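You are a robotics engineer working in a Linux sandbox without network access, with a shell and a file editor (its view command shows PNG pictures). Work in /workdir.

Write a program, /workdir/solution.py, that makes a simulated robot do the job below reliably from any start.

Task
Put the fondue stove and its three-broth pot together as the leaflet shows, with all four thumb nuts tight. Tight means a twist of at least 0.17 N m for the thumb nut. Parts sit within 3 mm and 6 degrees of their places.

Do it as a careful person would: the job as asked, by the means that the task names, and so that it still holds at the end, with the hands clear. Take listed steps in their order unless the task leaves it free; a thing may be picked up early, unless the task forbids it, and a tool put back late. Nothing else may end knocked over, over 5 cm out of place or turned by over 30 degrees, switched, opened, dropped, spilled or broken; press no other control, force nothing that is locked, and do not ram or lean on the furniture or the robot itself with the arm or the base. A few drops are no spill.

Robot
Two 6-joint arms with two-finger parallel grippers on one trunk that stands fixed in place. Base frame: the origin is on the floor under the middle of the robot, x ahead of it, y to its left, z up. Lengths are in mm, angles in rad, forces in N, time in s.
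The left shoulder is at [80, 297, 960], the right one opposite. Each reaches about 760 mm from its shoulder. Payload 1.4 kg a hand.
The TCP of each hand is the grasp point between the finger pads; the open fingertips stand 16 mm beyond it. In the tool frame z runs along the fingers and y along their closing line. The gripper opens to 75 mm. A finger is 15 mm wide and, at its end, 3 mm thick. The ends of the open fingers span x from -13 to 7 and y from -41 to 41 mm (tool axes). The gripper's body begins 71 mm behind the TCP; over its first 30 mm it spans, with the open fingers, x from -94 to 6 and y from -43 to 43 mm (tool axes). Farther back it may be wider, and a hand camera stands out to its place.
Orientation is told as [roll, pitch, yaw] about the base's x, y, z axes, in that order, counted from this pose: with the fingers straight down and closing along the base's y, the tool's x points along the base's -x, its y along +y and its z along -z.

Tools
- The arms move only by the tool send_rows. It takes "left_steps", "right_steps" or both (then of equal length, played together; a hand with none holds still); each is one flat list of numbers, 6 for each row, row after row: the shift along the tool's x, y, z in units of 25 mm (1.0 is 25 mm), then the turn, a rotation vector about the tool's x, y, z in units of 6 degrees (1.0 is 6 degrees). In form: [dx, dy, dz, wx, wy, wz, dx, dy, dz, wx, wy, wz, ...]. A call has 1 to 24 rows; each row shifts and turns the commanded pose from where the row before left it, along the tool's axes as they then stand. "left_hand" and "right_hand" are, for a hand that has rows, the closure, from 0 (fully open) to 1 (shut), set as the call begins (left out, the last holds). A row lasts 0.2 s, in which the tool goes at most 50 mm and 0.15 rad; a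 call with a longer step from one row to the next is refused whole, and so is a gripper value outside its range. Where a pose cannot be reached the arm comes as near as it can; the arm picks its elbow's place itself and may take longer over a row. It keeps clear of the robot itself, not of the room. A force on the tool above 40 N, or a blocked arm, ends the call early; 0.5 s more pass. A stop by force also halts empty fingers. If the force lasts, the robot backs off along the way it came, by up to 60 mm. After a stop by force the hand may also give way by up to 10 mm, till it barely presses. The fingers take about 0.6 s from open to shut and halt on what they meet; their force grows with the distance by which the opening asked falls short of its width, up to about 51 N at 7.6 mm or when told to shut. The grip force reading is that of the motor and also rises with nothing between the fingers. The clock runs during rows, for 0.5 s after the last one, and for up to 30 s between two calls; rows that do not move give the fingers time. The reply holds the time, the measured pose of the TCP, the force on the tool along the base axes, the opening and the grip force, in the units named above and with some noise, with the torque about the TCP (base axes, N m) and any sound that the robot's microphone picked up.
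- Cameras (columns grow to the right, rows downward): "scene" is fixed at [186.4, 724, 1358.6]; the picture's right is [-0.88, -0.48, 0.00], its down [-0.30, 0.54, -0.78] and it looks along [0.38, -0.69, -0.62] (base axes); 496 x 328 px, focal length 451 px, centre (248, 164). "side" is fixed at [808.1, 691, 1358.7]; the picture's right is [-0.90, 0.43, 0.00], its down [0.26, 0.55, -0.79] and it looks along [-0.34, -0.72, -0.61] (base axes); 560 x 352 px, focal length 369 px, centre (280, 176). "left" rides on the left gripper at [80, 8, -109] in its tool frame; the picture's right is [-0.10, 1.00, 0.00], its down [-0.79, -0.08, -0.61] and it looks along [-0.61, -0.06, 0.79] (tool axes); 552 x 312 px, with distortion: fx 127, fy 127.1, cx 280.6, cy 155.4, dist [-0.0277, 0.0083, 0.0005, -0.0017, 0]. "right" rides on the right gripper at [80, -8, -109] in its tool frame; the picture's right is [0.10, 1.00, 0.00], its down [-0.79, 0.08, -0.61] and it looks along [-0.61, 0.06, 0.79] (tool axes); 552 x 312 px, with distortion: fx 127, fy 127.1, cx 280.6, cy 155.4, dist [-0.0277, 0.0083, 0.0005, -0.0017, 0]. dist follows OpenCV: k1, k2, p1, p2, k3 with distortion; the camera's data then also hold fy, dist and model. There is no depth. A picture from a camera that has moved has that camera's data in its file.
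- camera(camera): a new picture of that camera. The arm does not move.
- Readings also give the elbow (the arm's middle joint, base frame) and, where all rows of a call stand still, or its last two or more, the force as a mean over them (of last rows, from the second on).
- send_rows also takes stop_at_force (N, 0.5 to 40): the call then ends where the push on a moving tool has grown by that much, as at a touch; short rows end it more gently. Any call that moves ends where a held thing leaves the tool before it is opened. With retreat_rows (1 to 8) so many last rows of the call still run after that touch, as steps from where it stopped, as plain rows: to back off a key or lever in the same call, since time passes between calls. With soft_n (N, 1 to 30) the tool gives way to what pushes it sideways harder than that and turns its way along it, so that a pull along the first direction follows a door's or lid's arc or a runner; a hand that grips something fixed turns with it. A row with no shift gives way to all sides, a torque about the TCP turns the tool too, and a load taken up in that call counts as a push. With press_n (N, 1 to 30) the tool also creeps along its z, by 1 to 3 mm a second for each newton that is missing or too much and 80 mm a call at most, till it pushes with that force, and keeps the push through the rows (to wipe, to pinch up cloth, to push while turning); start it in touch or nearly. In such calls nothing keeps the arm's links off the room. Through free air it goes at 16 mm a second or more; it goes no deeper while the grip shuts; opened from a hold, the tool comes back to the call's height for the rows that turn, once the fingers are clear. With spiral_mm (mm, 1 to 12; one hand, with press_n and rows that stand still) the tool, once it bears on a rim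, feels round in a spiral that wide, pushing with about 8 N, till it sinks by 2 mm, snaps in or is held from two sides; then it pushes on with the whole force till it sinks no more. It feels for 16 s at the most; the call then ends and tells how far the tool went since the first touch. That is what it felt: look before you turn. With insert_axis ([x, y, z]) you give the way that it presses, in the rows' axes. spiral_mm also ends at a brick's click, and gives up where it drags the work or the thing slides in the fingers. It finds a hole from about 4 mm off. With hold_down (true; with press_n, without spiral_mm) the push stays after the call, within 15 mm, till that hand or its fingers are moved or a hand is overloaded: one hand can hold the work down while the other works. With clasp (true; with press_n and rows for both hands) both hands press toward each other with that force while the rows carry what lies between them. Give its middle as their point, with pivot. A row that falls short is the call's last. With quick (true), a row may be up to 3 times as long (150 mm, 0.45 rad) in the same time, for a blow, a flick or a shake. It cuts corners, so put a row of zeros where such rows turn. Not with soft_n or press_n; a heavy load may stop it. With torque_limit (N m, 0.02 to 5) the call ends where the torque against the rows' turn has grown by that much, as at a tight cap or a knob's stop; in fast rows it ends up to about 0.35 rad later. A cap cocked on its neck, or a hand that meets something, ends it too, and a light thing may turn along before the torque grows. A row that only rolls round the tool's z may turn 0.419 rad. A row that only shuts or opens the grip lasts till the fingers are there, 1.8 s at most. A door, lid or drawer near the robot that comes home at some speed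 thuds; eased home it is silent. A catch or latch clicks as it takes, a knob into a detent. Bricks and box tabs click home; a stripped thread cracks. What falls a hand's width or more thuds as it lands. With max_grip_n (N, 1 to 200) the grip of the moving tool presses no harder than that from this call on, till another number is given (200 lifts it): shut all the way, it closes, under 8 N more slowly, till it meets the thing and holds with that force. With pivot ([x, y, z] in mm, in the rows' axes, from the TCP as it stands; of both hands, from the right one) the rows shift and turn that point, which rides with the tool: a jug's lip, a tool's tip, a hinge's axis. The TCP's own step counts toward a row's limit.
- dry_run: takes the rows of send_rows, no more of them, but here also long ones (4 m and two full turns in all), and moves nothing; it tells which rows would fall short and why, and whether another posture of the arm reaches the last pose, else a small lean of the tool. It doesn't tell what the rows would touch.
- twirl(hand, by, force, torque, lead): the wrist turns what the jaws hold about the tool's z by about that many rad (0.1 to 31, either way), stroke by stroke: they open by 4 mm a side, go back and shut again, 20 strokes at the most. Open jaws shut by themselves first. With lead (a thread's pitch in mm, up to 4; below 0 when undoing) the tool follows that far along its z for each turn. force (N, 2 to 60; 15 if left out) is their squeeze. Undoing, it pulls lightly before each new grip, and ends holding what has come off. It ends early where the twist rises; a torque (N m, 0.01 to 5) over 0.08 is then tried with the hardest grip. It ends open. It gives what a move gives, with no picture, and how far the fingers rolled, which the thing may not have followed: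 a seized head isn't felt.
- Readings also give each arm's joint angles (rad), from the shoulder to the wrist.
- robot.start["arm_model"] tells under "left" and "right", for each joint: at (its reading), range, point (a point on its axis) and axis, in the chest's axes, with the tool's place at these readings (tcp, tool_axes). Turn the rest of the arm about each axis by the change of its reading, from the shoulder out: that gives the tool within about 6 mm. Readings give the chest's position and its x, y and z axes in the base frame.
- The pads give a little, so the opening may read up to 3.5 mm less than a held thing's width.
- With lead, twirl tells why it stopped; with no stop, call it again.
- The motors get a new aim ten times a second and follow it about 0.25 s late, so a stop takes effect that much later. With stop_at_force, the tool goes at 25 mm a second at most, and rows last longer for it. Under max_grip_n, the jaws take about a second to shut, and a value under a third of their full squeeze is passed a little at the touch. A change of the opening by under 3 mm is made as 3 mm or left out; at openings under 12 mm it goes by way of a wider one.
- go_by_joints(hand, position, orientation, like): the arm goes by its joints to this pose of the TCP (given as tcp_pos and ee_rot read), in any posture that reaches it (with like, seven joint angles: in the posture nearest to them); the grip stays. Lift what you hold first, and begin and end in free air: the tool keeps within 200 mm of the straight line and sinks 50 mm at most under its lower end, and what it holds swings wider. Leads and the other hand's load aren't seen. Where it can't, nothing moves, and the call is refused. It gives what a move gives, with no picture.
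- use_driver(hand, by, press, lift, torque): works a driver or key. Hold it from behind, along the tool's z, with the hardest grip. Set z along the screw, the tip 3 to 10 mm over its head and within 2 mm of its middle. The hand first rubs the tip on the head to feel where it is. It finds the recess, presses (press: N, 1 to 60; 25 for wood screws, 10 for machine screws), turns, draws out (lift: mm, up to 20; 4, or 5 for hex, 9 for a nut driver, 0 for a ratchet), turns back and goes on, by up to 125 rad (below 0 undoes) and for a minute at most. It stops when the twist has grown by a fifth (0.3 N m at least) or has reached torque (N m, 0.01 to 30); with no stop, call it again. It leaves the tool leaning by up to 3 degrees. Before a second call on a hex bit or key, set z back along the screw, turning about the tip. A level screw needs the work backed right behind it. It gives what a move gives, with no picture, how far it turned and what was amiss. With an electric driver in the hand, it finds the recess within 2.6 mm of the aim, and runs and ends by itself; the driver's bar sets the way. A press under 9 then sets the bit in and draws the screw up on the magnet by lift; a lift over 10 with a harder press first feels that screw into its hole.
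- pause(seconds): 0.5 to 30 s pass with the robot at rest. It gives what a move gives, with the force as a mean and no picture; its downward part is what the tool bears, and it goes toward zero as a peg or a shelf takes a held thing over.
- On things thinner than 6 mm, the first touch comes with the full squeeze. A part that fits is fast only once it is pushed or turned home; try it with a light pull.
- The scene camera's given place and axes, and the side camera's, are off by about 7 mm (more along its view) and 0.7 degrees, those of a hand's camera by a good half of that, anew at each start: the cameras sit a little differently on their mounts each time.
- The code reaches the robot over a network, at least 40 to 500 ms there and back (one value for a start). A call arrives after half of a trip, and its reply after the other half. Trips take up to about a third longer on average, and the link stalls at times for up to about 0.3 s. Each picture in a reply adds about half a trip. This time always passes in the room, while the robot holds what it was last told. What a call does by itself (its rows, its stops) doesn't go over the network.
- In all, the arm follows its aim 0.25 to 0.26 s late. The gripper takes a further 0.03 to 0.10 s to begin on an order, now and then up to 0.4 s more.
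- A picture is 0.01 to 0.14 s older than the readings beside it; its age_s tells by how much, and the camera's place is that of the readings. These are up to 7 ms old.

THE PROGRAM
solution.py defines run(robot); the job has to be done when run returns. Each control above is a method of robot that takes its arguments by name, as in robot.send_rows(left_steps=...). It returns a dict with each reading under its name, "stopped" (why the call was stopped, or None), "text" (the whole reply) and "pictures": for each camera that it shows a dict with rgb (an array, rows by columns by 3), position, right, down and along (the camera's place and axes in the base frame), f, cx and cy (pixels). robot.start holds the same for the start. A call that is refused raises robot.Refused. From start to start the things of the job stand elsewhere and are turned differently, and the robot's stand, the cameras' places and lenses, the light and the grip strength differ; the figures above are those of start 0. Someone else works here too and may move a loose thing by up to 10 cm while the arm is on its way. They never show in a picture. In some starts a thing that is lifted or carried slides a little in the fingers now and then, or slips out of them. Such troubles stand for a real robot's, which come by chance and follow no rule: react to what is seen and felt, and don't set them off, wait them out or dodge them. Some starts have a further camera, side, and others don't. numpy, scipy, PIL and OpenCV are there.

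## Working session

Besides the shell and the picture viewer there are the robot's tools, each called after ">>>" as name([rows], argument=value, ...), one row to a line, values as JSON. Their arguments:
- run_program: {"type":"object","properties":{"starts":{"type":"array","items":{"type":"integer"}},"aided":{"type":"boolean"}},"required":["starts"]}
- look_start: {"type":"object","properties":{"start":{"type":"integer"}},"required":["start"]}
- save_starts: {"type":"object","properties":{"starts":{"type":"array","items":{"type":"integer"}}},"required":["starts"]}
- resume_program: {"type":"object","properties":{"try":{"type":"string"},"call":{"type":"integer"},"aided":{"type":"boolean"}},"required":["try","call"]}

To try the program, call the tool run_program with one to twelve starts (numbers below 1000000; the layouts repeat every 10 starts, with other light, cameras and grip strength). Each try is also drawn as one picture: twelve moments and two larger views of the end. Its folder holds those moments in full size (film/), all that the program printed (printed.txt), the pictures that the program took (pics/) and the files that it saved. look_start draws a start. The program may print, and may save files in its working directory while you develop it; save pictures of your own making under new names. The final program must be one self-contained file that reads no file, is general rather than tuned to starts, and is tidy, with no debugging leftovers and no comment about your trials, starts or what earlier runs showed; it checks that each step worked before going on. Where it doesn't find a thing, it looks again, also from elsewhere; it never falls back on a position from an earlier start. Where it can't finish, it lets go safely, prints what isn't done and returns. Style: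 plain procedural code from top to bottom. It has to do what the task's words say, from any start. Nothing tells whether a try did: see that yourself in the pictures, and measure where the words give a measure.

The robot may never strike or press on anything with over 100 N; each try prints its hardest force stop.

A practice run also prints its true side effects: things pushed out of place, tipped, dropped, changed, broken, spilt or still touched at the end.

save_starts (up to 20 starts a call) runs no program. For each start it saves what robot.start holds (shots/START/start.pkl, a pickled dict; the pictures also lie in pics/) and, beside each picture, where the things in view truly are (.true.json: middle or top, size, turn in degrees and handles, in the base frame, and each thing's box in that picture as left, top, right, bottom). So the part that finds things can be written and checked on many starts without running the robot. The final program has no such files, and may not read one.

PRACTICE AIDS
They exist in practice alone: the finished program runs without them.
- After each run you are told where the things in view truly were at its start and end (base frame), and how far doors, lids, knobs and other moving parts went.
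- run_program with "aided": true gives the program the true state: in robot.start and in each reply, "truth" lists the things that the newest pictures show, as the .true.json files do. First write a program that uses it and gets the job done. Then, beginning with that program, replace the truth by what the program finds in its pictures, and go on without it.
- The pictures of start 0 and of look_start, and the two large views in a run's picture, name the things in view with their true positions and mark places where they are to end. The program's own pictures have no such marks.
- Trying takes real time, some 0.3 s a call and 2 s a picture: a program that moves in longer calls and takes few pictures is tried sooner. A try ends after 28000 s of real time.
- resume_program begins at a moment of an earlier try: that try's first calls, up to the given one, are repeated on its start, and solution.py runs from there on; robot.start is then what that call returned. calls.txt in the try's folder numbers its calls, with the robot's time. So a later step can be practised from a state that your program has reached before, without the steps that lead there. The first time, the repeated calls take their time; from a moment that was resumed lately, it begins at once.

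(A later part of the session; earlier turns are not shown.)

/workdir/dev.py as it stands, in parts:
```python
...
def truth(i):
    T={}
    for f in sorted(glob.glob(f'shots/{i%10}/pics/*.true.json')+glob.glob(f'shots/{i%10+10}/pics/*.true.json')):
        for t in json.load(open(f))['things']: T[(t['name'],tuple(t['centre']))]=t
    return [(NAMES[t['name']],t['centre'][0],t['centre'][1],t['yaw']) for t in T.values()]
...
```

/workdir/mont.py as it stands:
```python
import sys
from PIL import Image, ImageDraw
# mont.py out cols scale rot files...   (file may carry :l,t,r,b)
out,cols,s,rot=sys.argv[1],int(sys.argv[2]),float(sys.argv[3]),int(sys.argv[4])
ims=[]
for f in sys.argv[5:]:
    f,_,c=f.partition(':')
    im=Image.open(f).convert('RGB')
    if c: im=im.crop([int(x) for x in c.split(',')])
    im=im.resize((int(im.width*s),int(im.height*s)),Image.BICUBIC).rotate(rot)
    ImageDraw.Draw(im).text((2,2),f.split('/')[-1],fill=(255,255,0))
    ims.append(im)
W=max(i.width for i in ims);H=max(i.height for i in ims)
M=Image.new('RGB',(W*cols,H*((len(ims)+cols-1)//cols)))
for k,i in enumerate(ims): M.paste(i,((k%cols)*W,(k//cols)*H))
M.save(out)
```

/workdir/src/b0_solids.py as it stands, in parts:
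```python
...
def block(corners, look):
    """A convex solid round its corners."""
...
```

View /workdir/v/m.png

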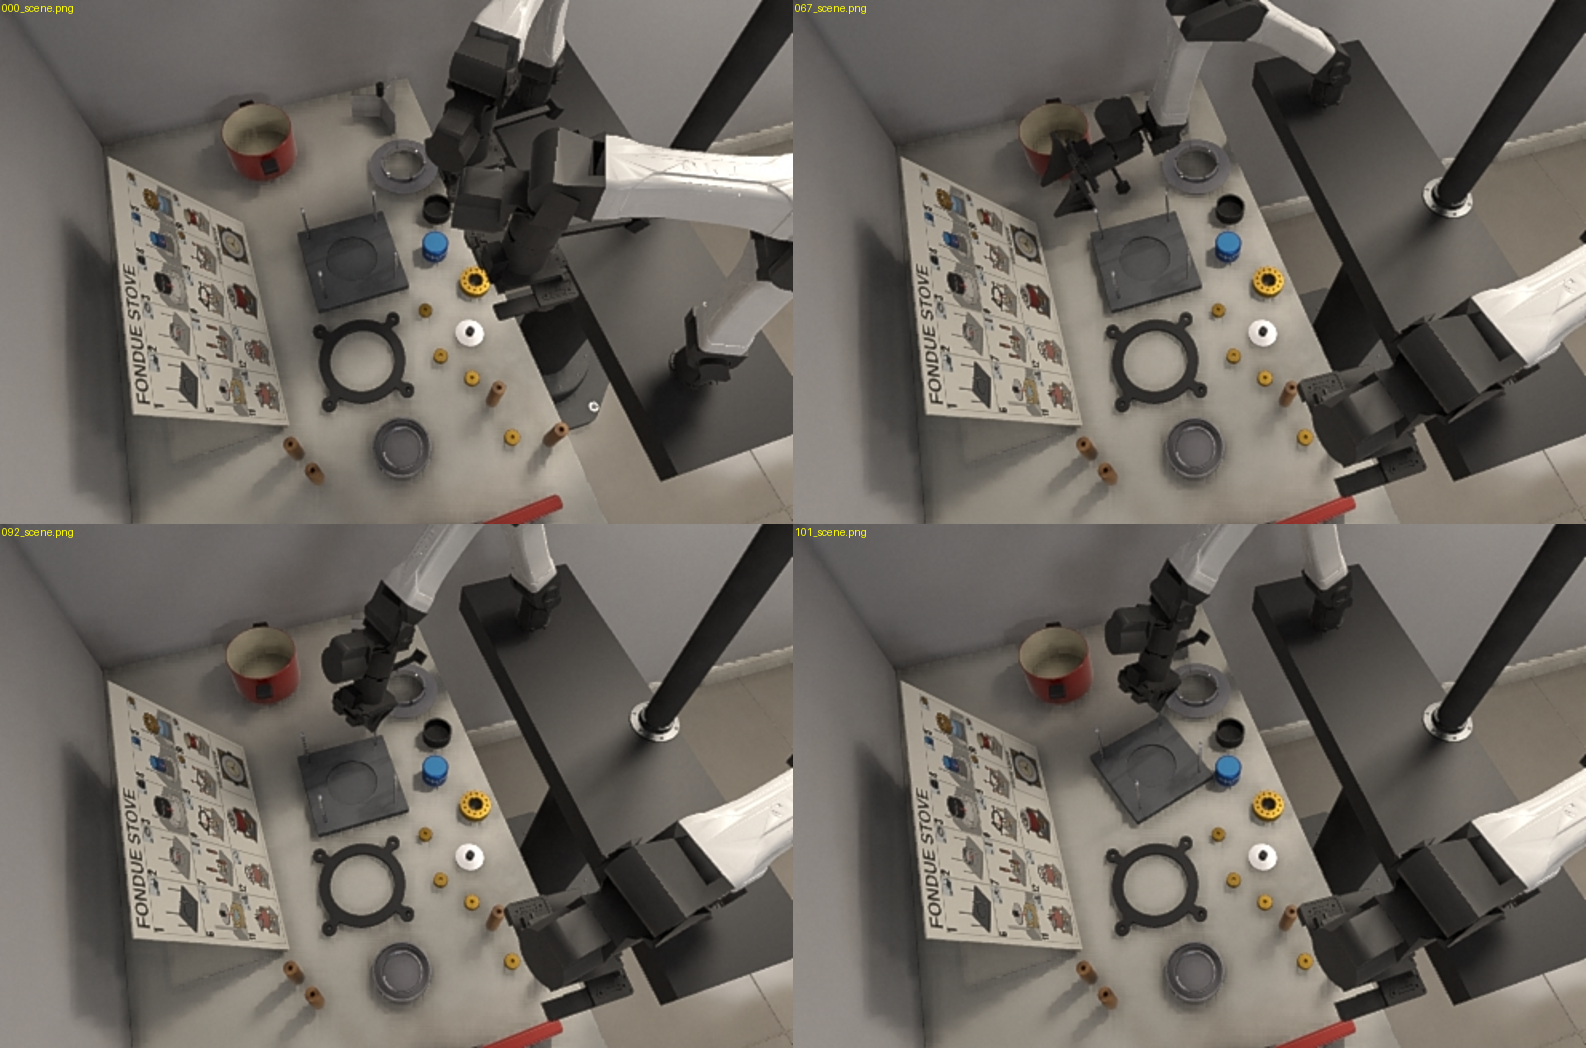

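View /workdir/runs/005_start9/film.png

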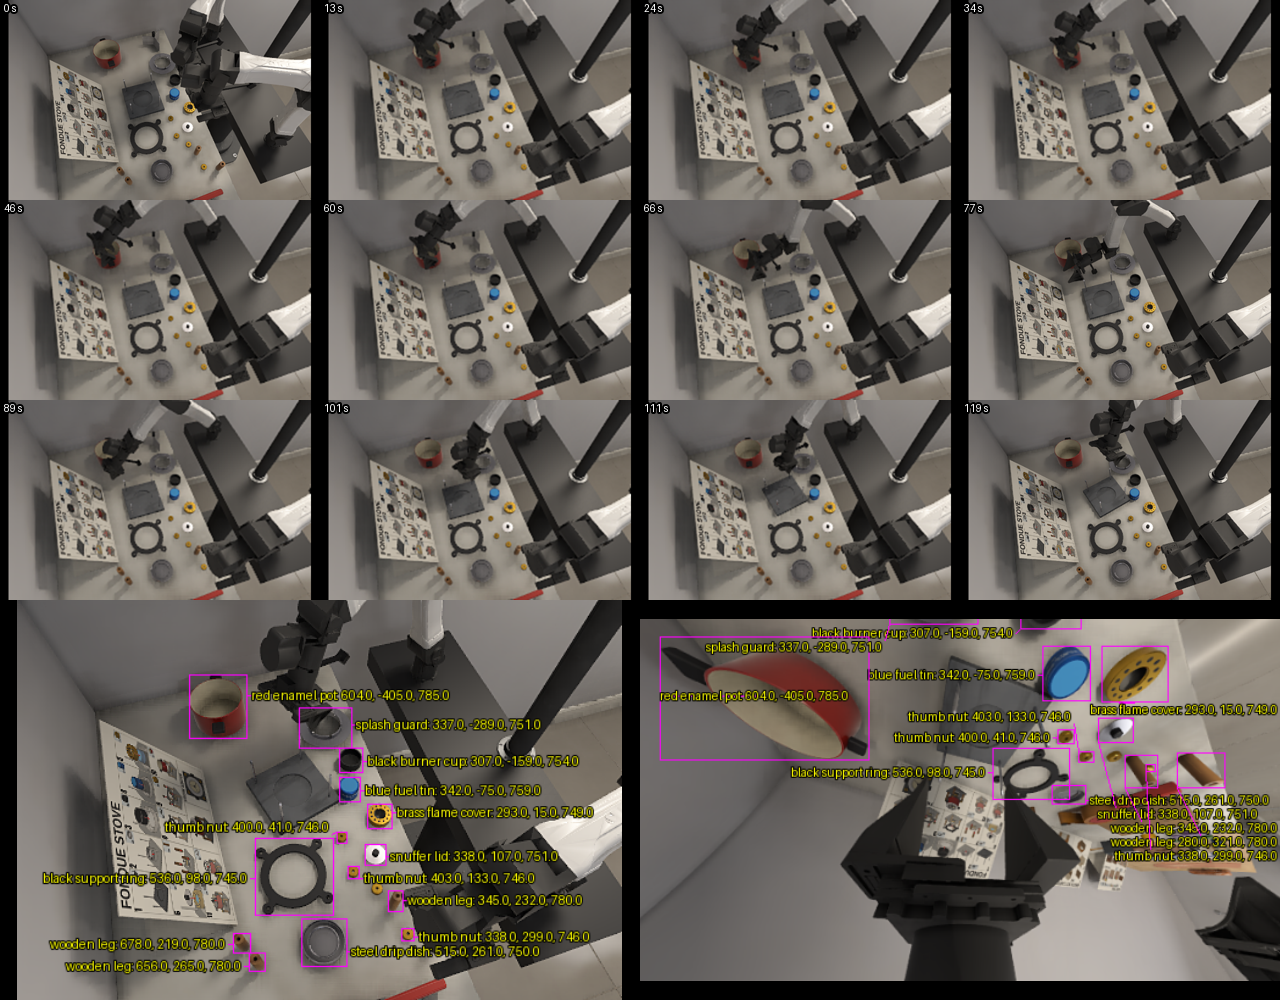

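```bash
cd /workdir
cat t3.py; cat t1.py; python - <<'E'
exec(open('dev.py').read())
s=pickle.load(open('shots/0/start.pkl','rb'))
print(s.keys()); print(json.dumps(s['arm_model'])[:2500])
for i in range(10):
    T=truth(i); print(i,' '.join(f"{k}({x:.0f},{y:.0f}{','+str(round(w)) if k in('ring','pot','divider') else ''})" for k,x,y,w in sorted(T)))
E
```

```text
exec(open('dev.py').read());import kin
L,pics=logpics('runs/004_start6/log.pkl');st=L[0][2]
views,things,G=pickle.load(open('v/ba1.pkl','rb'))
print([t['pose'][:3,3] for t in things if t['kind']=='divider'])
for h in('left','right'):
    a=kin.make_arm(st,h);rows=[];ys=[]
    for v in views:
        if v['c']!=h: continue
        q=np.array(v['r0'][h+'_joint angles'])[kin.J]
        p,R,Jm,P=kin.fk(a,q,True);c=v['told'][:3,3]
        Jc=Jm.copy();Jc[:3]+=np.cross(Jm[3:].T,c-p).T
        M=np.zeros((6,6));M[:3,:3]=R;M[3:,3:]=R
        # gravity lever arms
        m=[(P[1]+P[2])/2,(P[2]+P[3])/2,P[4],(P[5]+p)/2];ms=[1.2,1.0,.7,.8];first=[1,2,4,5]
        tau=np.array([sum(mm*np.cross(x-P[j],[0,0,-9.81e-3])@Jm[3:,j] for x,mm,f in zip(m,ms,first) if f>=j) for j in range(6)])
        rows.append(np.c_[Jc,M,Jc*tau]);ys.append(gap(v['pose'],v['told']))
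    A=np.array(rows);y=np.array(ys);W=np.array([1,1,1,300,300,300.])
    for use,name in((12,'offsets'),(18,'+sag')):
        sig=np.r_[[.05]*6,[4]*3,[.01]*3,[.01]*6][:use]
        AA=(A[:,:,:use]*W[:,None]).reshape(-1,use);yy=(y*W).ravel()
        x=np.linalg.solve(AA.T@AA+np.diag(1/sig**2),AA.T@yy)
        res=y-A[:,:,:use]@x;res[:,3:]/=DEG
        print(h,name,x[:6]/DEG,x[6:9],x[9:12]/DEG,x[12:]/DEG,'rms',res.std(0))
    print(res)
exec(open('dev.py').read());exec(open('dev_shapes0.py').read());exec(open('devba.py').read())
S=shapes(G);OWN=owners(G,shapes)
L,pics=logpics('runs/004_start6/log.pkl')
things=[dict(kind=k,shape=S[k],pose=upright(x,y,TABLE,a*DEG)) for k,x,y,a in truth(6)]
for t in things:
    if t['kind']=='divider': t['pose']=t['pose']@frame((0,-16.5,0));t['sig']=[3,3,.01,1e-4,1e-4,.3*DEG]
things.append(dict(kind='base',shape=S['base'],pose=upright(501,-50.5,TABLE,0),sig=[10,10,.01,1e-4,1e-4,5*DEG]))
views=[]
for i in list(range(17,35))+[37,38,39,11,1,35,36]:
    c,p,r=pics[i];v=make_view(p);v['c']=c;v['r0']=r;v['i']=i
    if c in('left','right'): v['blinds']=[dict(shape=hand_blind(r[c+'_gripper_width']),pose=tcp(r,c))]
    coarse(v,things,range(len(things)),4,1)
    views.append(v)
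ba(views,things,G,[],[6,6,5,4,4,3],shapes)
fr=[k for k in G if k not in('l_h','p_h')]
ba(views,things,G,fr,[4,4,3,3,3,2,2,2,2],shapes)
for v in views:
    d=gap(v['pose'],v['told']);print(v['i'],v['c'],d[:3],d[3:]/DEG,(v['w']*np.minimum(abs(v['r']),1.5)).sum()/v['w'].sum())
print(things[-1]['pose'][:3,3],yaw_of(things[-1]['pose'])/DEG)
pickle.dump((views,things,G),open('v/ba1.pkl','wb'))
ims=[draw(v,v['e'],1.6) for v in views if v['i'] in(17,22,27,30,24,39)]
cv2.imwrite('v/m.png',np.vstack([np.hstack(ims[k:k+2]) for k in(0,2,4)]))
dict_keys(['stopped', 'text', 't', 'left_tcp_pos', 'left_ee_rot', 'left_ft_force', 'left_moment', 'left_gripper_width', 'left_grasp_force', 'left_joint angles', 'left_elbow', 'right_tcp_pos', 'right_ee_rot', 'right_ft_force', 'right_moment', 'right_gripper_width', 'right_grasp_force', 'right_joint angles', 'right_elbow', 'chest position', 'chest axes', 'pictures', 'arm_model'])
{"left": {"at": [0.13718, 0.33091, 0.0, 1.51564, 1.28788, 1.57987, 0.12619], "range": [[-2.58309, 3.01942], [-1.53589, 2.05949], [0.0, 0.0], [0.03491, 3.05433], [-1.53589, 1.53589], [0.03491, 3.10669], [-2.05949, 2.05949]], "point": [[60.0, 300.0, -40.9], [79.8, 297.2, 0.0], [79.8, 297.2, 0.0], [164.8, 285.5, 249.7], [414.5, 251.0, 240.7], [454.2, 245.6, 167.0], [415.3, 251.3, 131.4]], "axis": [[0.0, 0.0, -1.0], [0.1368, 0.9906, 0.0], [0.0, 0.0, 0.0], [0.1368, 0.9906, 0.0], [0.1368, 0.9906, 0.0], [0.9906, -0.1367, 0.0071], [-0.0083, -0.008, 0.9999]], "slides": [false, false, false, false, false, false, false], "tcp": [372.4, 252.8, 0.0], "tool_axes": [[-0.9999, 0.0109, -0.0082], [0.0109, 0.9999, 0.0081], [0.0083, 0.008, -0.9999]]}, "right": {"at": [0.76428, 0.2885, 0.0, 1.43553, 1.41023, 1.57167, 0.75555], "range": [[-2.58309, 3.01942], [-1.53589, 2.05949], [0.0, 0.0], [0.03491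, 3.05433], [-1.53589, 1.53589], [0.03491, 3.10669], [-2.05949, 2.05949]], "point": [[60.0, -300.0, -40.9], [74.4, -286.1, 0.0], [74.4, -286.1, 0.0], [128.6, -234.2, 253.1], [310.1, -60.3, 275.0], [339.0, -32.6, 201.3], [310.7, -59.8, 165.7]], "axis": [[0.0, 0.0, 1.0], [-0.692, 0.7219, 0.0], [0.0, 0.0, 0.0], [-0.692, 0.7219, 0.0], [-0.692, 0.7219, 0.0], [-0.7219, -0.692, -0.0073], [0.0059, 0.0044, -1.0]], "slides": [false, false, false, false, false, false, false], "tcp": [267.4, -59.6, 34.4], "tool_axes": [[-0.9999, -0.0087, -0.0059], [-0.0087, 1.0, 0.0043], [0.0059, 0.0044, -1.0]]}}
0 cover(391,14) cup(381,-110) dish(661,322) divider(410,-416,-95) guard(407,-236) leg(362,268) leg(390,-49) leg(423,356) leg(473,276) nut(424,223) nut(450,79) nut(490,128) pot(590,-267,-89) ring(637,149,84) snuffer(375,148) tin(309,-24)
1 cover(425,131) cup(435,-58) dish(706,379) divider(398,-353,18) guard(449,-195) leg(459,360) leg(475,202) leg(506,407) leg(516,141) nut(390,435) nut(506,353) nut(577,326) pot(641,-247,-90) ring(686,198,-79) snuffer(535,259) tin(414,35)
2 cover(481,112) cup(495,14) dish(714,367) divider(588,-380,109) guard(546,-207) leg(418,120) leg(534,327) leg(567,223) leg(582,383) nut(438,300) nut(495,426) nut(499,279) pot(755,-246,-83) ring(699,201,-90) snuffer(443,187) snuffer(443,188) tin(414,-11)
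3 cover(473,89) cover(474,89) cup(485,-135) dish(734,280) divider(510,-443,-1) guard(509,-286) leg(507,279) leg(547,229) leg(556,318) leg(636,224) nut(463,325) nut(526,165) nut(555,83) pot(714,-343,-70) ring(685,101,-85) snuffer(426,185) tin(479,-19)
4 cover(417,43) cup(446,-154) dish(709,278) divider(468,-453,88) guard(497,-296) leg(403,246) leg(447,313) leg(509,64) leg(518,115) nut(384,149) nut(400,332) nut(531,165) pot(666,-356,96) pot(666,-355,96) ring(678,98,-81) snuffer(507,316) tin(418,-66)
5 cover(504,9) cup(442,-219) dish(635,243) divider(494,-532,-87) guard(507,-364) guard(507,-363) leg(381,212) leg(421,154) leg(421,155) leg(511,230) leg(597,160) leg(597,161) nut(363,2) nut(368,-152) nut(430,223) pot(682,-437,92) ring(662,46,-90) snuffer(416,78) tin(501,93)
6 cover(423,300) cup(347,-124) dish(577,315) divider(305,-435,104) guard(362,-246) leg(372,201) leg(373,147) leg(376,83) leg(429,228) nut(303,356) nut(388,367) nut(455,178) pot(583,-242,-3) ring(598,145,-88) snuffer(309,161) tin(325,-11)
7 cover(438,32) cup(441,-103) dish(742,328) divider(463,-397,-88) guard(459,-232) leg(406,338) leg(462,295) leg(529,253) leg(553,372) nut(429,232) nut(492,366) nut(593,327) pot(717,-310,-91) ring(683,143,-96) snuffer(417,135) tin(531,147)
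8 cover(431,62) cup(428,-116) dish(786,295) divider(500,-401,-62) guard(471,-245) leg(416,304) leg(417,190) leg(555,271) leg(664,292) nut(411,123) nut(512,109) nut(606,299) pot(705,-261,-89) ring(708,137,178) snuffer(483,282) tin(437,-22)
9 cover(293,15) cup(307,-159) dish(515,261) divider(355,-451,-107) guard(337,-289) leg(279,321) leg(280,321) leg(345,232) leg(656,265) leg(678,219) nut(338,299) nut(400,41) nut(400,42) nut(403,133) pot(612,-405,-85) ring(536,98,-97) snuffer(338,107) tin(342,-75)
```

```bash
cd /workdir; df -h . | tail -1; python - <<'E'
exec(open('dev.py').read())
for i in range(0,20):
    s=pickle.load(open(f'shots/{i}/start.pkl','rb'))
    print(i,s['chest position'],s['arm_model']['left']['point'][0],s['left_tcp_pos'],s['left_ee_rot'],s['right_tcp_pos'],s['right_ee_rot'],s['pictures']['left']['f'],s['pictures']['left']['rgb'].shape)
print(s['pictures']['left'].keys())
E
cat runs/005_start9/calls.txt | head -5; cat t4.py
python mont.py v/m.png 2 1.7 180 runs/005_start9/pics/068_right.png runs/005_start9/pics/090_right.png runs/005_start9/pics/000_left.png runs/005_start9/pics/102_right.png
```

```text
/dev/vda        252G  1.6G   80G   2% /
0 [0.0, -0.1, 960.1] [60.0, 300.0, -40.9] [372.4, 252.8, 960.0] [0.009, -0.009, -0.01] [267.3, -59.6, 994.3] [0.003, -0.005, 0.009] 127.0 (312, 552, 3)
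1 [-0.1, 0.3, 960.0] [60.0, 300.0, -40.9] [360.0, 265.5, 959.6] [0.003, -0.009, -0.009] [272.1, -40.1, 960.0] [0.002, -0.009, 0.007] 127.0 (312, 552, 3)
2 [0.0, 0.1, 960.1] [60.0, 300.0, -40.9] [344.2, 196.9, 959.7] [0.0, -0.009, -0.009] [267.1, -64.1, 1011.9] [-0.002, -0.011, 0.01] 127.0 (312, 552, 3)
3 [-0.2, -0.0, 959.9] [60.0, 300.0, -40.9] [334.5, 214.0, 959.7] [0.005, -0.009, -0.011] [317.7, -107.0, 989.9] [0.003, -0.007, 0.009] 127.0 (312, 552, 3)
4 [-0.2, -0.1, 960.0] [60.0, 300.0, -40.9] [351.8, 182.9, 959.6] [0.003, -0.009, -0.008] [320.3, -98.5, 960.1] [0.002, -0.009, 0.01] 127.0 (312, 552, 3)
5 [-0.2, 0.1, 960.1] [60.0, 300.0, -40.9] [354.6, 174.2, 960.1] [-0.01, -0.005, -0.007] [317.7, -104.9, 960.6] [0.012, -0.003, 0.005] 127.0 (312, 552, 3)
6 [0.1, -0.1, 960.0] [60.0, 300.0, -40.9] [320.3, 235.4, 959.5] [0.009, -0.011, -0.011] [324.7, -78.6, 960.5] [0.012, -0.002, 0.008] 127.0 (312, 552, 3)
7 [-0.1, -0.0, 960.0] [60.0, 300.0, -40.9] [279.2, 573.0, 960.4] [0.01, -0.002, 0.009] [326.4, -79.5, 960.2] [-0.002, -0.01, 0.007] 127.0 (312, 552, 3)
8 [-0.1, 0.1, 959.9] [60.0, 300.0, -40.9] [321.7, 233.0, 959.5] [0.005, -0.011, -0.007] [315.9, -109.9, 960.3] [0.01, -0.004, 0.009] 127.0 (312, 552, 3)
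9 [0.2, -0.1, 959.9] [60.0, 300.0, -40.9] [295.4, 160.5, 1025.3] [0.005, -0.01, -0.01] [268.4, -61.0, 959.6] [0.0, -0.011, 0.009] 127.0 (312, 552, 3)
10 [0.2, 0.1, 960.1] [60.0, 300.0, -40.9] [338.5, 270.2, 994.8] [0.005, -0.007, -0.009] [271.0, -50.0, 1002.0] [0.0, -0.011, 0.005] 127.0 (312, 552, 3)
11 [0.1, 0.1, 959.9] [60.0, 300.0, -40.9] [204.2, 515.9, 958.6] [0.005, -0.002, 0.009] [269.6, -41.0, 960.6] [0.01, 0.002, 0.009] 127.0 (312, 552, 3)
12 [-0.0, -0.2, 960.1] [60.0, 300.0, -40.9] [336.3, 210.7, 980.2] [0.004, -0.01, -0.009] [323.0, -88.7, 960.4] [0.003, -0.007, 0.011] 127.0 (312, 552, 3)
13 [0.1, 0.1, 960.1] [60.0, 300.0, -40.9] [337.6, 205.4, 960.0] [-0.009, -0.005, -0.01] [320.3, -94.3, 960.1] [0.009, -0.002, 0.007] 127.0 (312, 552, 3)
14 [-0.0, 0.0, 960.0] [60.0, 300.0, -40.9] [287.4, 170.1, 1020.7] [-0.01, -0.003, -0.007] [318.7, -100.5, 960.4] [0.012, -0.003, 0.01] 127.0 (312, 552, 3)
15 [-0.0, -0.1, 959.8] [60.0, 300.0, -40.9] [305.4, 135.4, 989.2] [-0.01, -0.004, -0.007] [315.5, -110.5, 960.1] [0.013, -0.005, 0.009] 127.0 (312, 552, 3)
16 [0.0, 0.0, 960.0] [60.0, 300.0, -40.9] [336.5, 281.8, 959.5] [0.002, -0.009, -0.01] [267.6, -65.2, 1004.2] [-0.002, -0.011, 0.009] 127.0 (312, 552, 3)
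17 [0.1, 0.1, 960.0] [60.0, 300.0, -40.9] [313.3, 242.9, 1027.1] [0.003, -0.007, -0.009] [285.2, -418.3, 954.5] [-0.005, 0.012, -0.009] 127.0 (312, 552, 3)
18 [-0.2, -0.1, 960.0] [60.0, 300.0, -40.9] [323.8, 230.1, 959.5] [0.007, -0.01, -0.007] [323.1, -85.2, 960.3] [0.011, -0.003, 0.011] 127.0 (312, 552, 3)
19 [0.0, 0.1, 959.8] [60.0, 300.0, -40.9] [292.0, 161.9, 980.3] [-0.01, -0.003, -0.007] [322.2, -87.4, 960.3] [0.01, -0.002, 0.009] 127.0 (312, 552, 3)
dict_keys(['position', 'right', 'down', 'along', 'f', 'cx', 'cy', 'fy', 'dist', 'model', 'age_s', 'rgb'])
1 1.7 s send_rows
2 3.7 s send_rows
3 6.4 s send_rows
4 7.6 s send_rows
5 8.8 s send_rows
exec(open('dev.py').read());import kin
for path in ('runs/003_start8/log.pkl','runs/004_start6/log.pkl'):
    L=pickle.load(open(path,'rb'));st=L[0][2]
    for h in('left','right'):
        a=kin.make_arm(st,h);C=tcp(st,h);qp=np.array(st[h+'_joint angles'])[kin.J];out=[]
        for name,k,r in L[1:]:
            if name!='send_rows' or h+'_steps' not in k: continue
            for row in np.reshape(k[h+'_steps'],(-1,6)): C=C@frame(row[:3]*25,rot(row[3:]*6*DEG))
            q=np.array(r[h+'_joint angles'])[kin.J];qc,e=kin.ik(a,C[:3,3],C[:3,:3],q)
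            M=tcp(r,h);qm,e=kin.ik(a,M[:3,3],M[:3,:3],q)
            out.append(np.r_[(qc-q)/DEG,(q-qp)/DEG,np.hypot(M[0,3]-60,abs(M[1,3])-300)]);qp=q
        out=np.array(out)
        print(path,h)
        for j in range(6):
            print('  j',j,'+',np.round(out[out[:,6+j]>1,j],2),'-',np.round(out[out[:,6+j]<-1,j],2))
```

View /workdir/v/m.png

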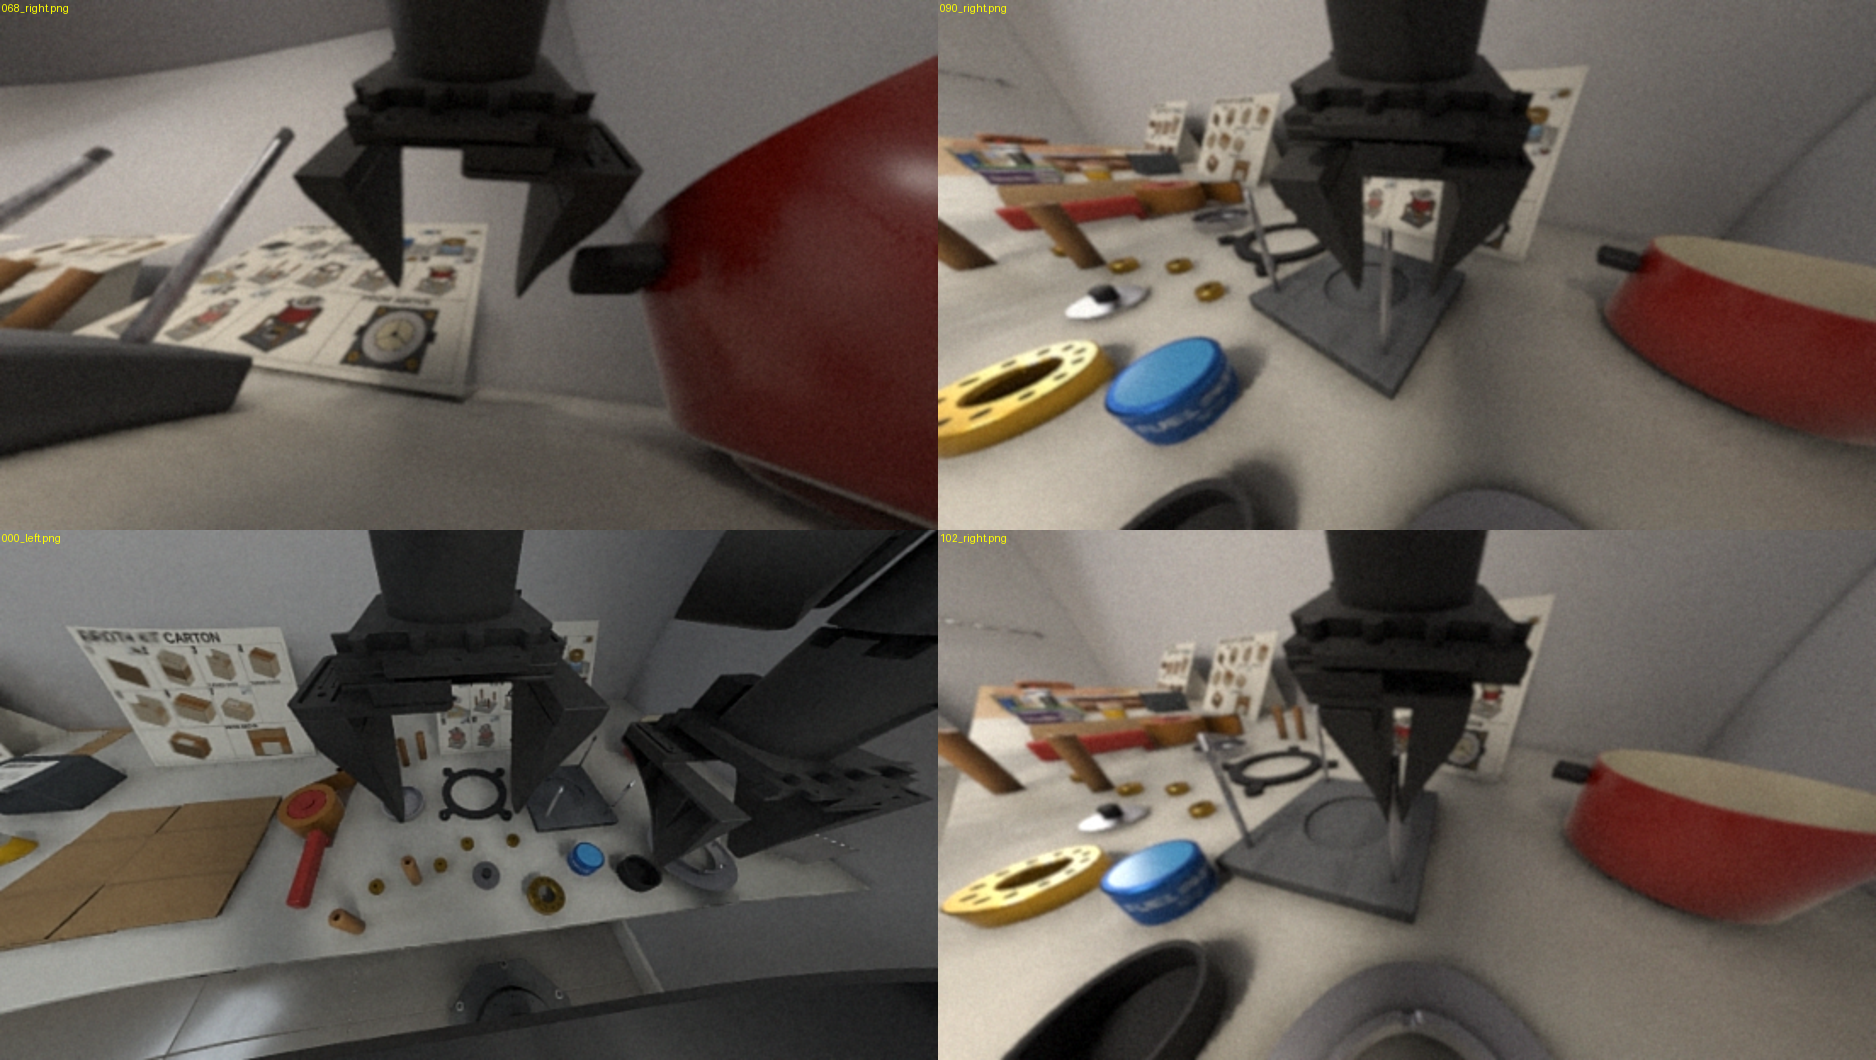

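```bash
cd /workdir; cat > src/a_math.py <<'E'
import cv2
import numpy as np
from scipy import ndimage
from scipy.spatial import ConvexHull
from scipy.spatial.transform import Rotation

# ---------------------------------------------------------------- frames

DEG = np.pi / 180
UP = np.array([0.0, 0.0, 1.0])
TABLE = 740.0
FINGERS_DOWN = np.diag([-1.0, 1.0, -1.0])


def rot(vector):
    return Rotation.from_rotvec(np.array(vector, float)).as_matrix()


def rotvec(matrix):
    return Rotation.from_matrix(matrix[..., :3, :3]).as_rotvec()


def frame(position=(0, 0, 0), axes=np.eye(3)):
    position = np.asarray(position, float)
    pose = np.zeros(np.broadcast_shapes(position.shape[:-1], axes.shape[:-2]) + (4, 4))
    pose[..., :3, :3], pose[..., :3, 3], pose[..., 3, 3] = axes, position, 1
    return pose


def squared(axes):
    u, _, vt = np.linalg.svd(np.column_stack(axes))
    return u @ vt


def upright(x, y, z, yaw=0.0):
    return frame((x, y, z), rot(UP * yaw))


def inv(pose):
    return np.linalg.inv(pose)


def apply(pose, points):
    return np.asarray(points, float) @ pose[:3, :3].T + pose[:3, 3]


def nudged(pose, step):
    """The pose shifted by step[:3] and turned about its own origin by step[3:], in base axes."""
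    return frame(pose[..., :3, 3] + step[..., :3], rot(step[..., 3:]) @ pose[..., :3, :3])


def gap(pose, other):
    """The step that nudges other onto pose."""
    turn = pose[..., :3, :3] @ np.swapaxes(other[..., :3, :3], -1, -2)
    return np.concatenate([pose[..., :3, 3] - other[..., :3, 3], rotvec(turn)], -1)


def shifted(pose, shift):
    return frame(pose[..., :3, 3] + shift, pose[..., :3, :3])


def skew(vector):
    return np.cross(np.eye(3), vector)


def adjoint(pose):
    """Takes a small shift and turn in a pose's own axes to the same motion about the base frame's origin."""
    axes = pose[:3, :3]
    return np.block([[axes, skew(pose[:3, 3]) @ axes], [np.zeros((3, 3)), axes]])


def yaw_of(pose):
    return np.arctan2(pose[1, 0] - pose[0, 1], pose[0, 0] + pose[1, 1])


def lean_of(pose):
    return np.arccos(np.clip(pose[2, 2], -1, 1))


def wrap(angle, period=2 * np.pi):
    return (angle + period / 2) % period - period / 2


def norm(vectors):
    return np.linalg.norm(vectors, axis=-1)


def unit(vectors):
    return vectors / np.maximum(norm(vectors), 1e-9)[..., None]


def heading(angle):
    return np.stack([np.cos(angle), np.sin(angle), np.zeros_like(angle, float)], -1)


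def bearing(vectors):
    return np.arctan2(vectors[..., 1], vectors[..., 0])


def aimed(course, tilt):
    """The tool's axes with the jaws closing level and the fingers leaning by tilt toward the course."""
    course, tilt = np.broadcast_arrays(course, tilt)
    return rot(np.multiply.outer(course, UP)) @ rot(np.multiply.outer(tilt, [0, -1, 0])) @ FINGERS_DOWN
E
cat > src/d_arm.py <<'E'

# ---------------------------------------------------------------- arms

JOINTS = [0, 1, 3, 4, 5, 6]
LEVER = np.array([1, 1, 1, 200, 200, 200.0])
SIDES = {"left": 1, "right": -1}
WORLD = {}
ARMS = {}


def make_arm(start, name):
    model = start["arm_model"][name]
    chest = frame(start["chest position"], squared(start["chest axes"]))
    points = apply(chest, model["point"])[JOINTS]
    axes = unit(np.array(model["axis"])[JOINTS] @ chest[:3, :3].T)
    twists = np.zeros((6, 4, 4))
    for twist, point, axis in zip(twists, points, axes):
        twist[:3, :3], twist[:3, 3] = skew(axis), np.cross(point, axis)
    at = np.array(model["at"])[JOINTS]
    return {"name": name, "points": points, "axes": axes, "twists": twists, "at": at,
            "range": np.array(model["range"])[JOINTS].T, "tool": chest @ frame(model["tcp"], squared(model["tool_axes"])),
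            "angles": at.copy(), "errors": np.zeros(6), "play": np.eye(4), "closure": 0.0,
            "aim": at.copy(), "way": np.zeros(6), "lag": np.outer([0, 1], [0.1, 0.3, 0.3, 0.8, 0.5, 0.6]) * DEG,
            "lag_cov": np.tile(np.diag([0.3, 0.4]) ** 2, (6, 1, 1)) * DEG ** 2}


def forward(arm, angles):
    """The TCP's pose and the joints' points and axes, for one set of joint angles or many."""
    pose, points, axes = np.eye(4) * np.ones(np.shape(angles)[:-1] + (1, 1)), [], []
    for k, twist in enumerate(arm["twists"]):
        points.append(pose[..., :3, :3] @ arm["points"][k] + pose[..., :3, 3])
        axes.append(pose[..., :3, :3] @ arm["axes"][k])
        turn = (angles[..., k] - arm["at"][k])[..., None, None]
        pose = pose @ (np.eye(4) + np.sin(turn) * twist + (1 - np.cos(turn)) * twist @ twist)
    return pose @ arm["tool"], np.stack(points, -2), np.stack(axes, -2)


def inverse(arm, poses, guess=None, rounds=25):
    """The joint angles for TCP poses, and by how many mm they miss."""
    angles = np.ones(poses.shape[:-2] + (1,)) * (arm["at"] if guess is None else guess)
    if guess is None:
        turn = bearing(poses[..., :3, 3] - 240 * poses[..., :3, 2] - arm["points"][0])
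        angles[..., 0] += wrap(turn - bearing(arm["points"][3] - arm["points"][0])) * arm["axes"][0, 2]
    for _ in range(rounds):
        pose, points, axes = forward(arm, angles)
        turn = np.cross(pose[..., :3, :3], poses[..., :3, :3], axis=-2).sum(-1) / 2
        miss = np.concatenate([poses[..., :3, 3] - pose[..., :3, 3], turn], -1) * LEVER
        if norm(miss).max() < 0.005:
            break
        slopes = np.concatenate([np.cross(axes, pose[..., None, :3, 3] - points), axes], -1) * LEVER
        step = np.linalg.solve(slopes @ np.swapaxes(slopes, -1, -2) + 30 * np.eye(6), slopes @ miss[..., None])[..., 0]
        angles = np.clip(angles + step / np.maximum(1, np.abs(step).max(-1, keepdims=True) / 0.3), *arm["range"])
    return angles, norm(miss)


def tool(arm, angles=None):
    """Where the TCP truly is, as far as the pictures have told."""
    return forward(arm, (arm["angles"] if angles is None else angles) + arm["errors"])[0] @ arm["play"]


def solve(arm, poses, guess=None):
    """The joint readings at which the TCP truly has these poses, and by how many mm they miss."""
    angles, miss = inverse(arm, poses @ inv(arm["play"]), guess)
    return angles - arm["errors"], miss


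def take_readings(reply):
    WORLD["reply"] = reply
    for name, arm in ARMS.items():
        axes = Rotation.from_euler("xyz", reply[name + "_ee_rot"]).as_matrix() @ FINGERS_DOWN
        arm["angles"] = inverse(arm, frame(reply[name + "_tcp_pos"], axes), np.array(reply[name + "_joint angles"])[JOINTS])[0]
        arm["width"] = reply[name + "_gripper_width"]


def rows_along(arm, track):
    """The rows that lead an arm along joint angles; each joint is told to run ahead by what its friction costs."""
    rows, pose = [], arm["told"]
    for angles in track:
        arm["way"] = np.clip(arm["way"] + (angles - arm["aim"]) / (0.04 * DEG), -1, 1)
        arm["aim"] = angles
        ahead = forward(arm, angles + arm["lag"][0] + arm["lag"][1] * arm["way"])[0]
        step = inv(pose) @ ahead
        row = np.r_[step[:3, 3], rotvec(step)]
        row /= max(1, norm(row[:3]) / 49, norm(row[3:]) / 0.148)
        pose = pose @ frame(row[:3], rot(row[3:]))
        rows += [float(x) for x in np.r_[row[:3] / 25, row[3:] / (6 * DEG)]]
    arm["told"] = pose
    return rows


def learn_lag(arm, travel):
    """Refines, after a move in free air, each joint's sag under load and its friction's dead band."""
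    lag = inverse(arm, arm["told"], arm["angles"])[0] - arm["angles"]
    for k, cov in enumerate(arm["lag_cov"]):
        cov[0, 0] += (0.03 * DEG) ** 2 + (0.004 * norm(travel)) ** 2
        cov[1, 1] += (0.01 * DEG) ** 2 + (0.002 * norm(travel)) ** 2
        if abs(travel[k]) > 0.15 * DEG and abs(lag[k]) < 5 * DEG:
            sense = np.array([1, arm["way"][k]])
            gain = cov @ sense / (sense @ cov @ sense + (0.15 * DEG) ** 2)
            arm["lag"][:, k] += gain * (lag[k] - sense @ arm["lag"][:, k])
            cov -= np.outer(gain, sense @ cov)
    arm["lag"][1] = np.maximum(arm["lag"][1], 0.03 * DEG)


def start_afresh(arm):
    """After a stop the robot's commanded pose is the measured one."""
    arm["aim"], arm["way"], arm["told"] = arm["angles"], np.zeros(6), forward(arm, arm["angles"])[0]


def play(tracks, rest=1, opening=None, **options):
    """Leads arms along tracks of joint angles, with so many rows of rest after. Gives why it stopped, if it did."""
    count = max(len(track) for track in tracks.values()) + rest
    for first in range(0, count, 24):
        orders = dict(options)
        for name, track in tracks.items():
            numbers = np.minimum(np.arange(first, min(first + 24, count)), len(track) - 1)
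            orders[name + "_steps"] = rows_along(ARMS[name], np.asarray(track)[numbers])
            if opening is not None:
                orders[name + "_hand"] = float(np.clip(1 - opening / 75, 0, 1))
        reply = WORLD["robot"].send_rows(**orders)
        take_readings(reply)
        if reply["stopped"]:
            for name in tracks:
                start_afresh(ARMS[name])
            return reply["stopped"]
    return None


def between(poses, pace):
    """Poses along straight lines through the given ones, at most pace mm apart; a turn counts at a lever."""
    steps = []
    for start, end in zip(poses[:-1], poses[1:]):
        step = gap(end, start)
        count = int(max(norm(step[:3]), 280 * norm(step[3:])) / pace) + 1
        steps.append(nudged(start, np.outer(np.arange(1, count + 1) / count, step)))
    return np.concatenate(steps)


def track_through(arm, poses, pace):
    return solve(arm, between([tool(arm, arm["aim"])] + list(poses), pace), arm["aim"])[0]


def glide(goals, pace=30, **options):
    """Moves hands through free air, each through its list of poses."""
    before = {name: ARMS[name]["angles"] for name in goals}
    stopped = play({name: track_through(ARMS[name], poses, pace) for name, poses in goals.items()}, **options)
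    for name in goals if not stopped else ():
        learn_lag(ARMS[name], ARMS[name]["angles"] - before[name])
    return stopped


def connect(robot):
    WORLD.clear()
    WORLD["robot"] = robot
    for name in SIDES:
        ARMS[name] = make_arm(robot.start, name)
    take_readings(robot.start)
    for arm in ARMS.values():
        start_afresh(arm)
E
cat > devlog.py <<'E'

# ---- development wrapper (not in the final program)
import pickle as _pickle, time as _time, traceback as _tb
np.set_printoptions(precision=2, suppress=True, linewidth=170)
_LOG = []
def _strip(r):
    r = dict(r); r['pictures'] = {c: {k: v for k, v in p.items() if k != 'rgb'} for c, p in r.get('pictures', {}).items()}
    return r
class _Spy:
    def __init__(s, robot): s.r = robot; s.start = robot.start; s.Refused = robot.Refused; _LOG.append(('start', {}, _strip(robot.start)))
    def __getattr__(s, n):
        def f(**k):
            r = getattr(s.r, n)(**k); _LOG.append((n, k, _strip(r))); return r
        return f
_run = run
def run(robot):
    t0 = _time.time(); c0 = _time.process_time()
    try: _run(_Spy(robot))
    except BaseException: print(_tb.format_exc()[-1500:])
    finally:
        _pickle.dump(_LOG, open('log.pkl', 'wb'))
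        print('DEV calls', len(_LOG), 'pics', sum(n == 'camera' for n, k, r in _LOG), 'real', round(_time.time() - t0), 'cpu', round(_time.process_time() - c0))
E
cat > e4.py <<'E'

def run(robot):
    connect(robot)
    P = lambda x, y, z, c, t: frame((x, y, z), aimed(c * DEG, t * DEG))
    L, R = ARMS['left'], ARMS['right']
    def go(**g):
        s = glide({k: [v] for k, v in g.items()})
        if s: print('STOP', s)
    go(left=P(300, 300, 990, -10, 0), right=P(300, -240, 990, 10, 0))
    for c in ('left', 'right', 'scene'): robot.camera(camera=c)
    for l, r in [(P(410, 340, 910, 0, 0), P(410, -300, 910, -15, 0)), (P(570, 280, 910, 10, 30), P(570, -260, 910, -15, 30)),
                 (P(420, 140, 910, -10, 0), P(330, -280, 930, -40, 10)), (P(330, 330, 930, 20, 10), P(420, -90, 910, 15, 0)),
                 (P(560, 100, 920, -20, 35), P(330, -250, 990, 10, 0))]:
        go(left=l, right=r)
        for c in ('left', 'right'): robot.camera(camera=c)
    go(left=P(300, 330, 990, 0, 0))
    goal = P(570, -120, 930, 20, 40)
    for k, d in enumerate([(0, 0, 0), (0, 0, 0), (0, 0, 0), (0, 0, -10), (0, 0, -5), (0, 0, -5), (2, 0, 0), (0, 2, 0), (-2, 0, 0), (0, -2, 0), (0, 0, 10), (0, 0, -10), (1, 1, 0), (0, 0, -3), (0, 0, -3)]):
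        goal = shifted(goal, d)
        R['aim'] = R['angles']
        glide({'right': [goal]}, pace=30 if k == 0 else 5)
        e = gap(tool(R), goal)
        print(d, e[:3], e[3:] / DEG)
    print(R['lag'] / DEG); print(L['lag'] / DEG)
E
sed -i 's/robot.camera(camera=c)/WORLD["robot"].camera(camera=c)/' e4.py
cat src/a_math.py src/d_arm.py e4.py devlog.py > solution.py
```

```text
(no output)
```

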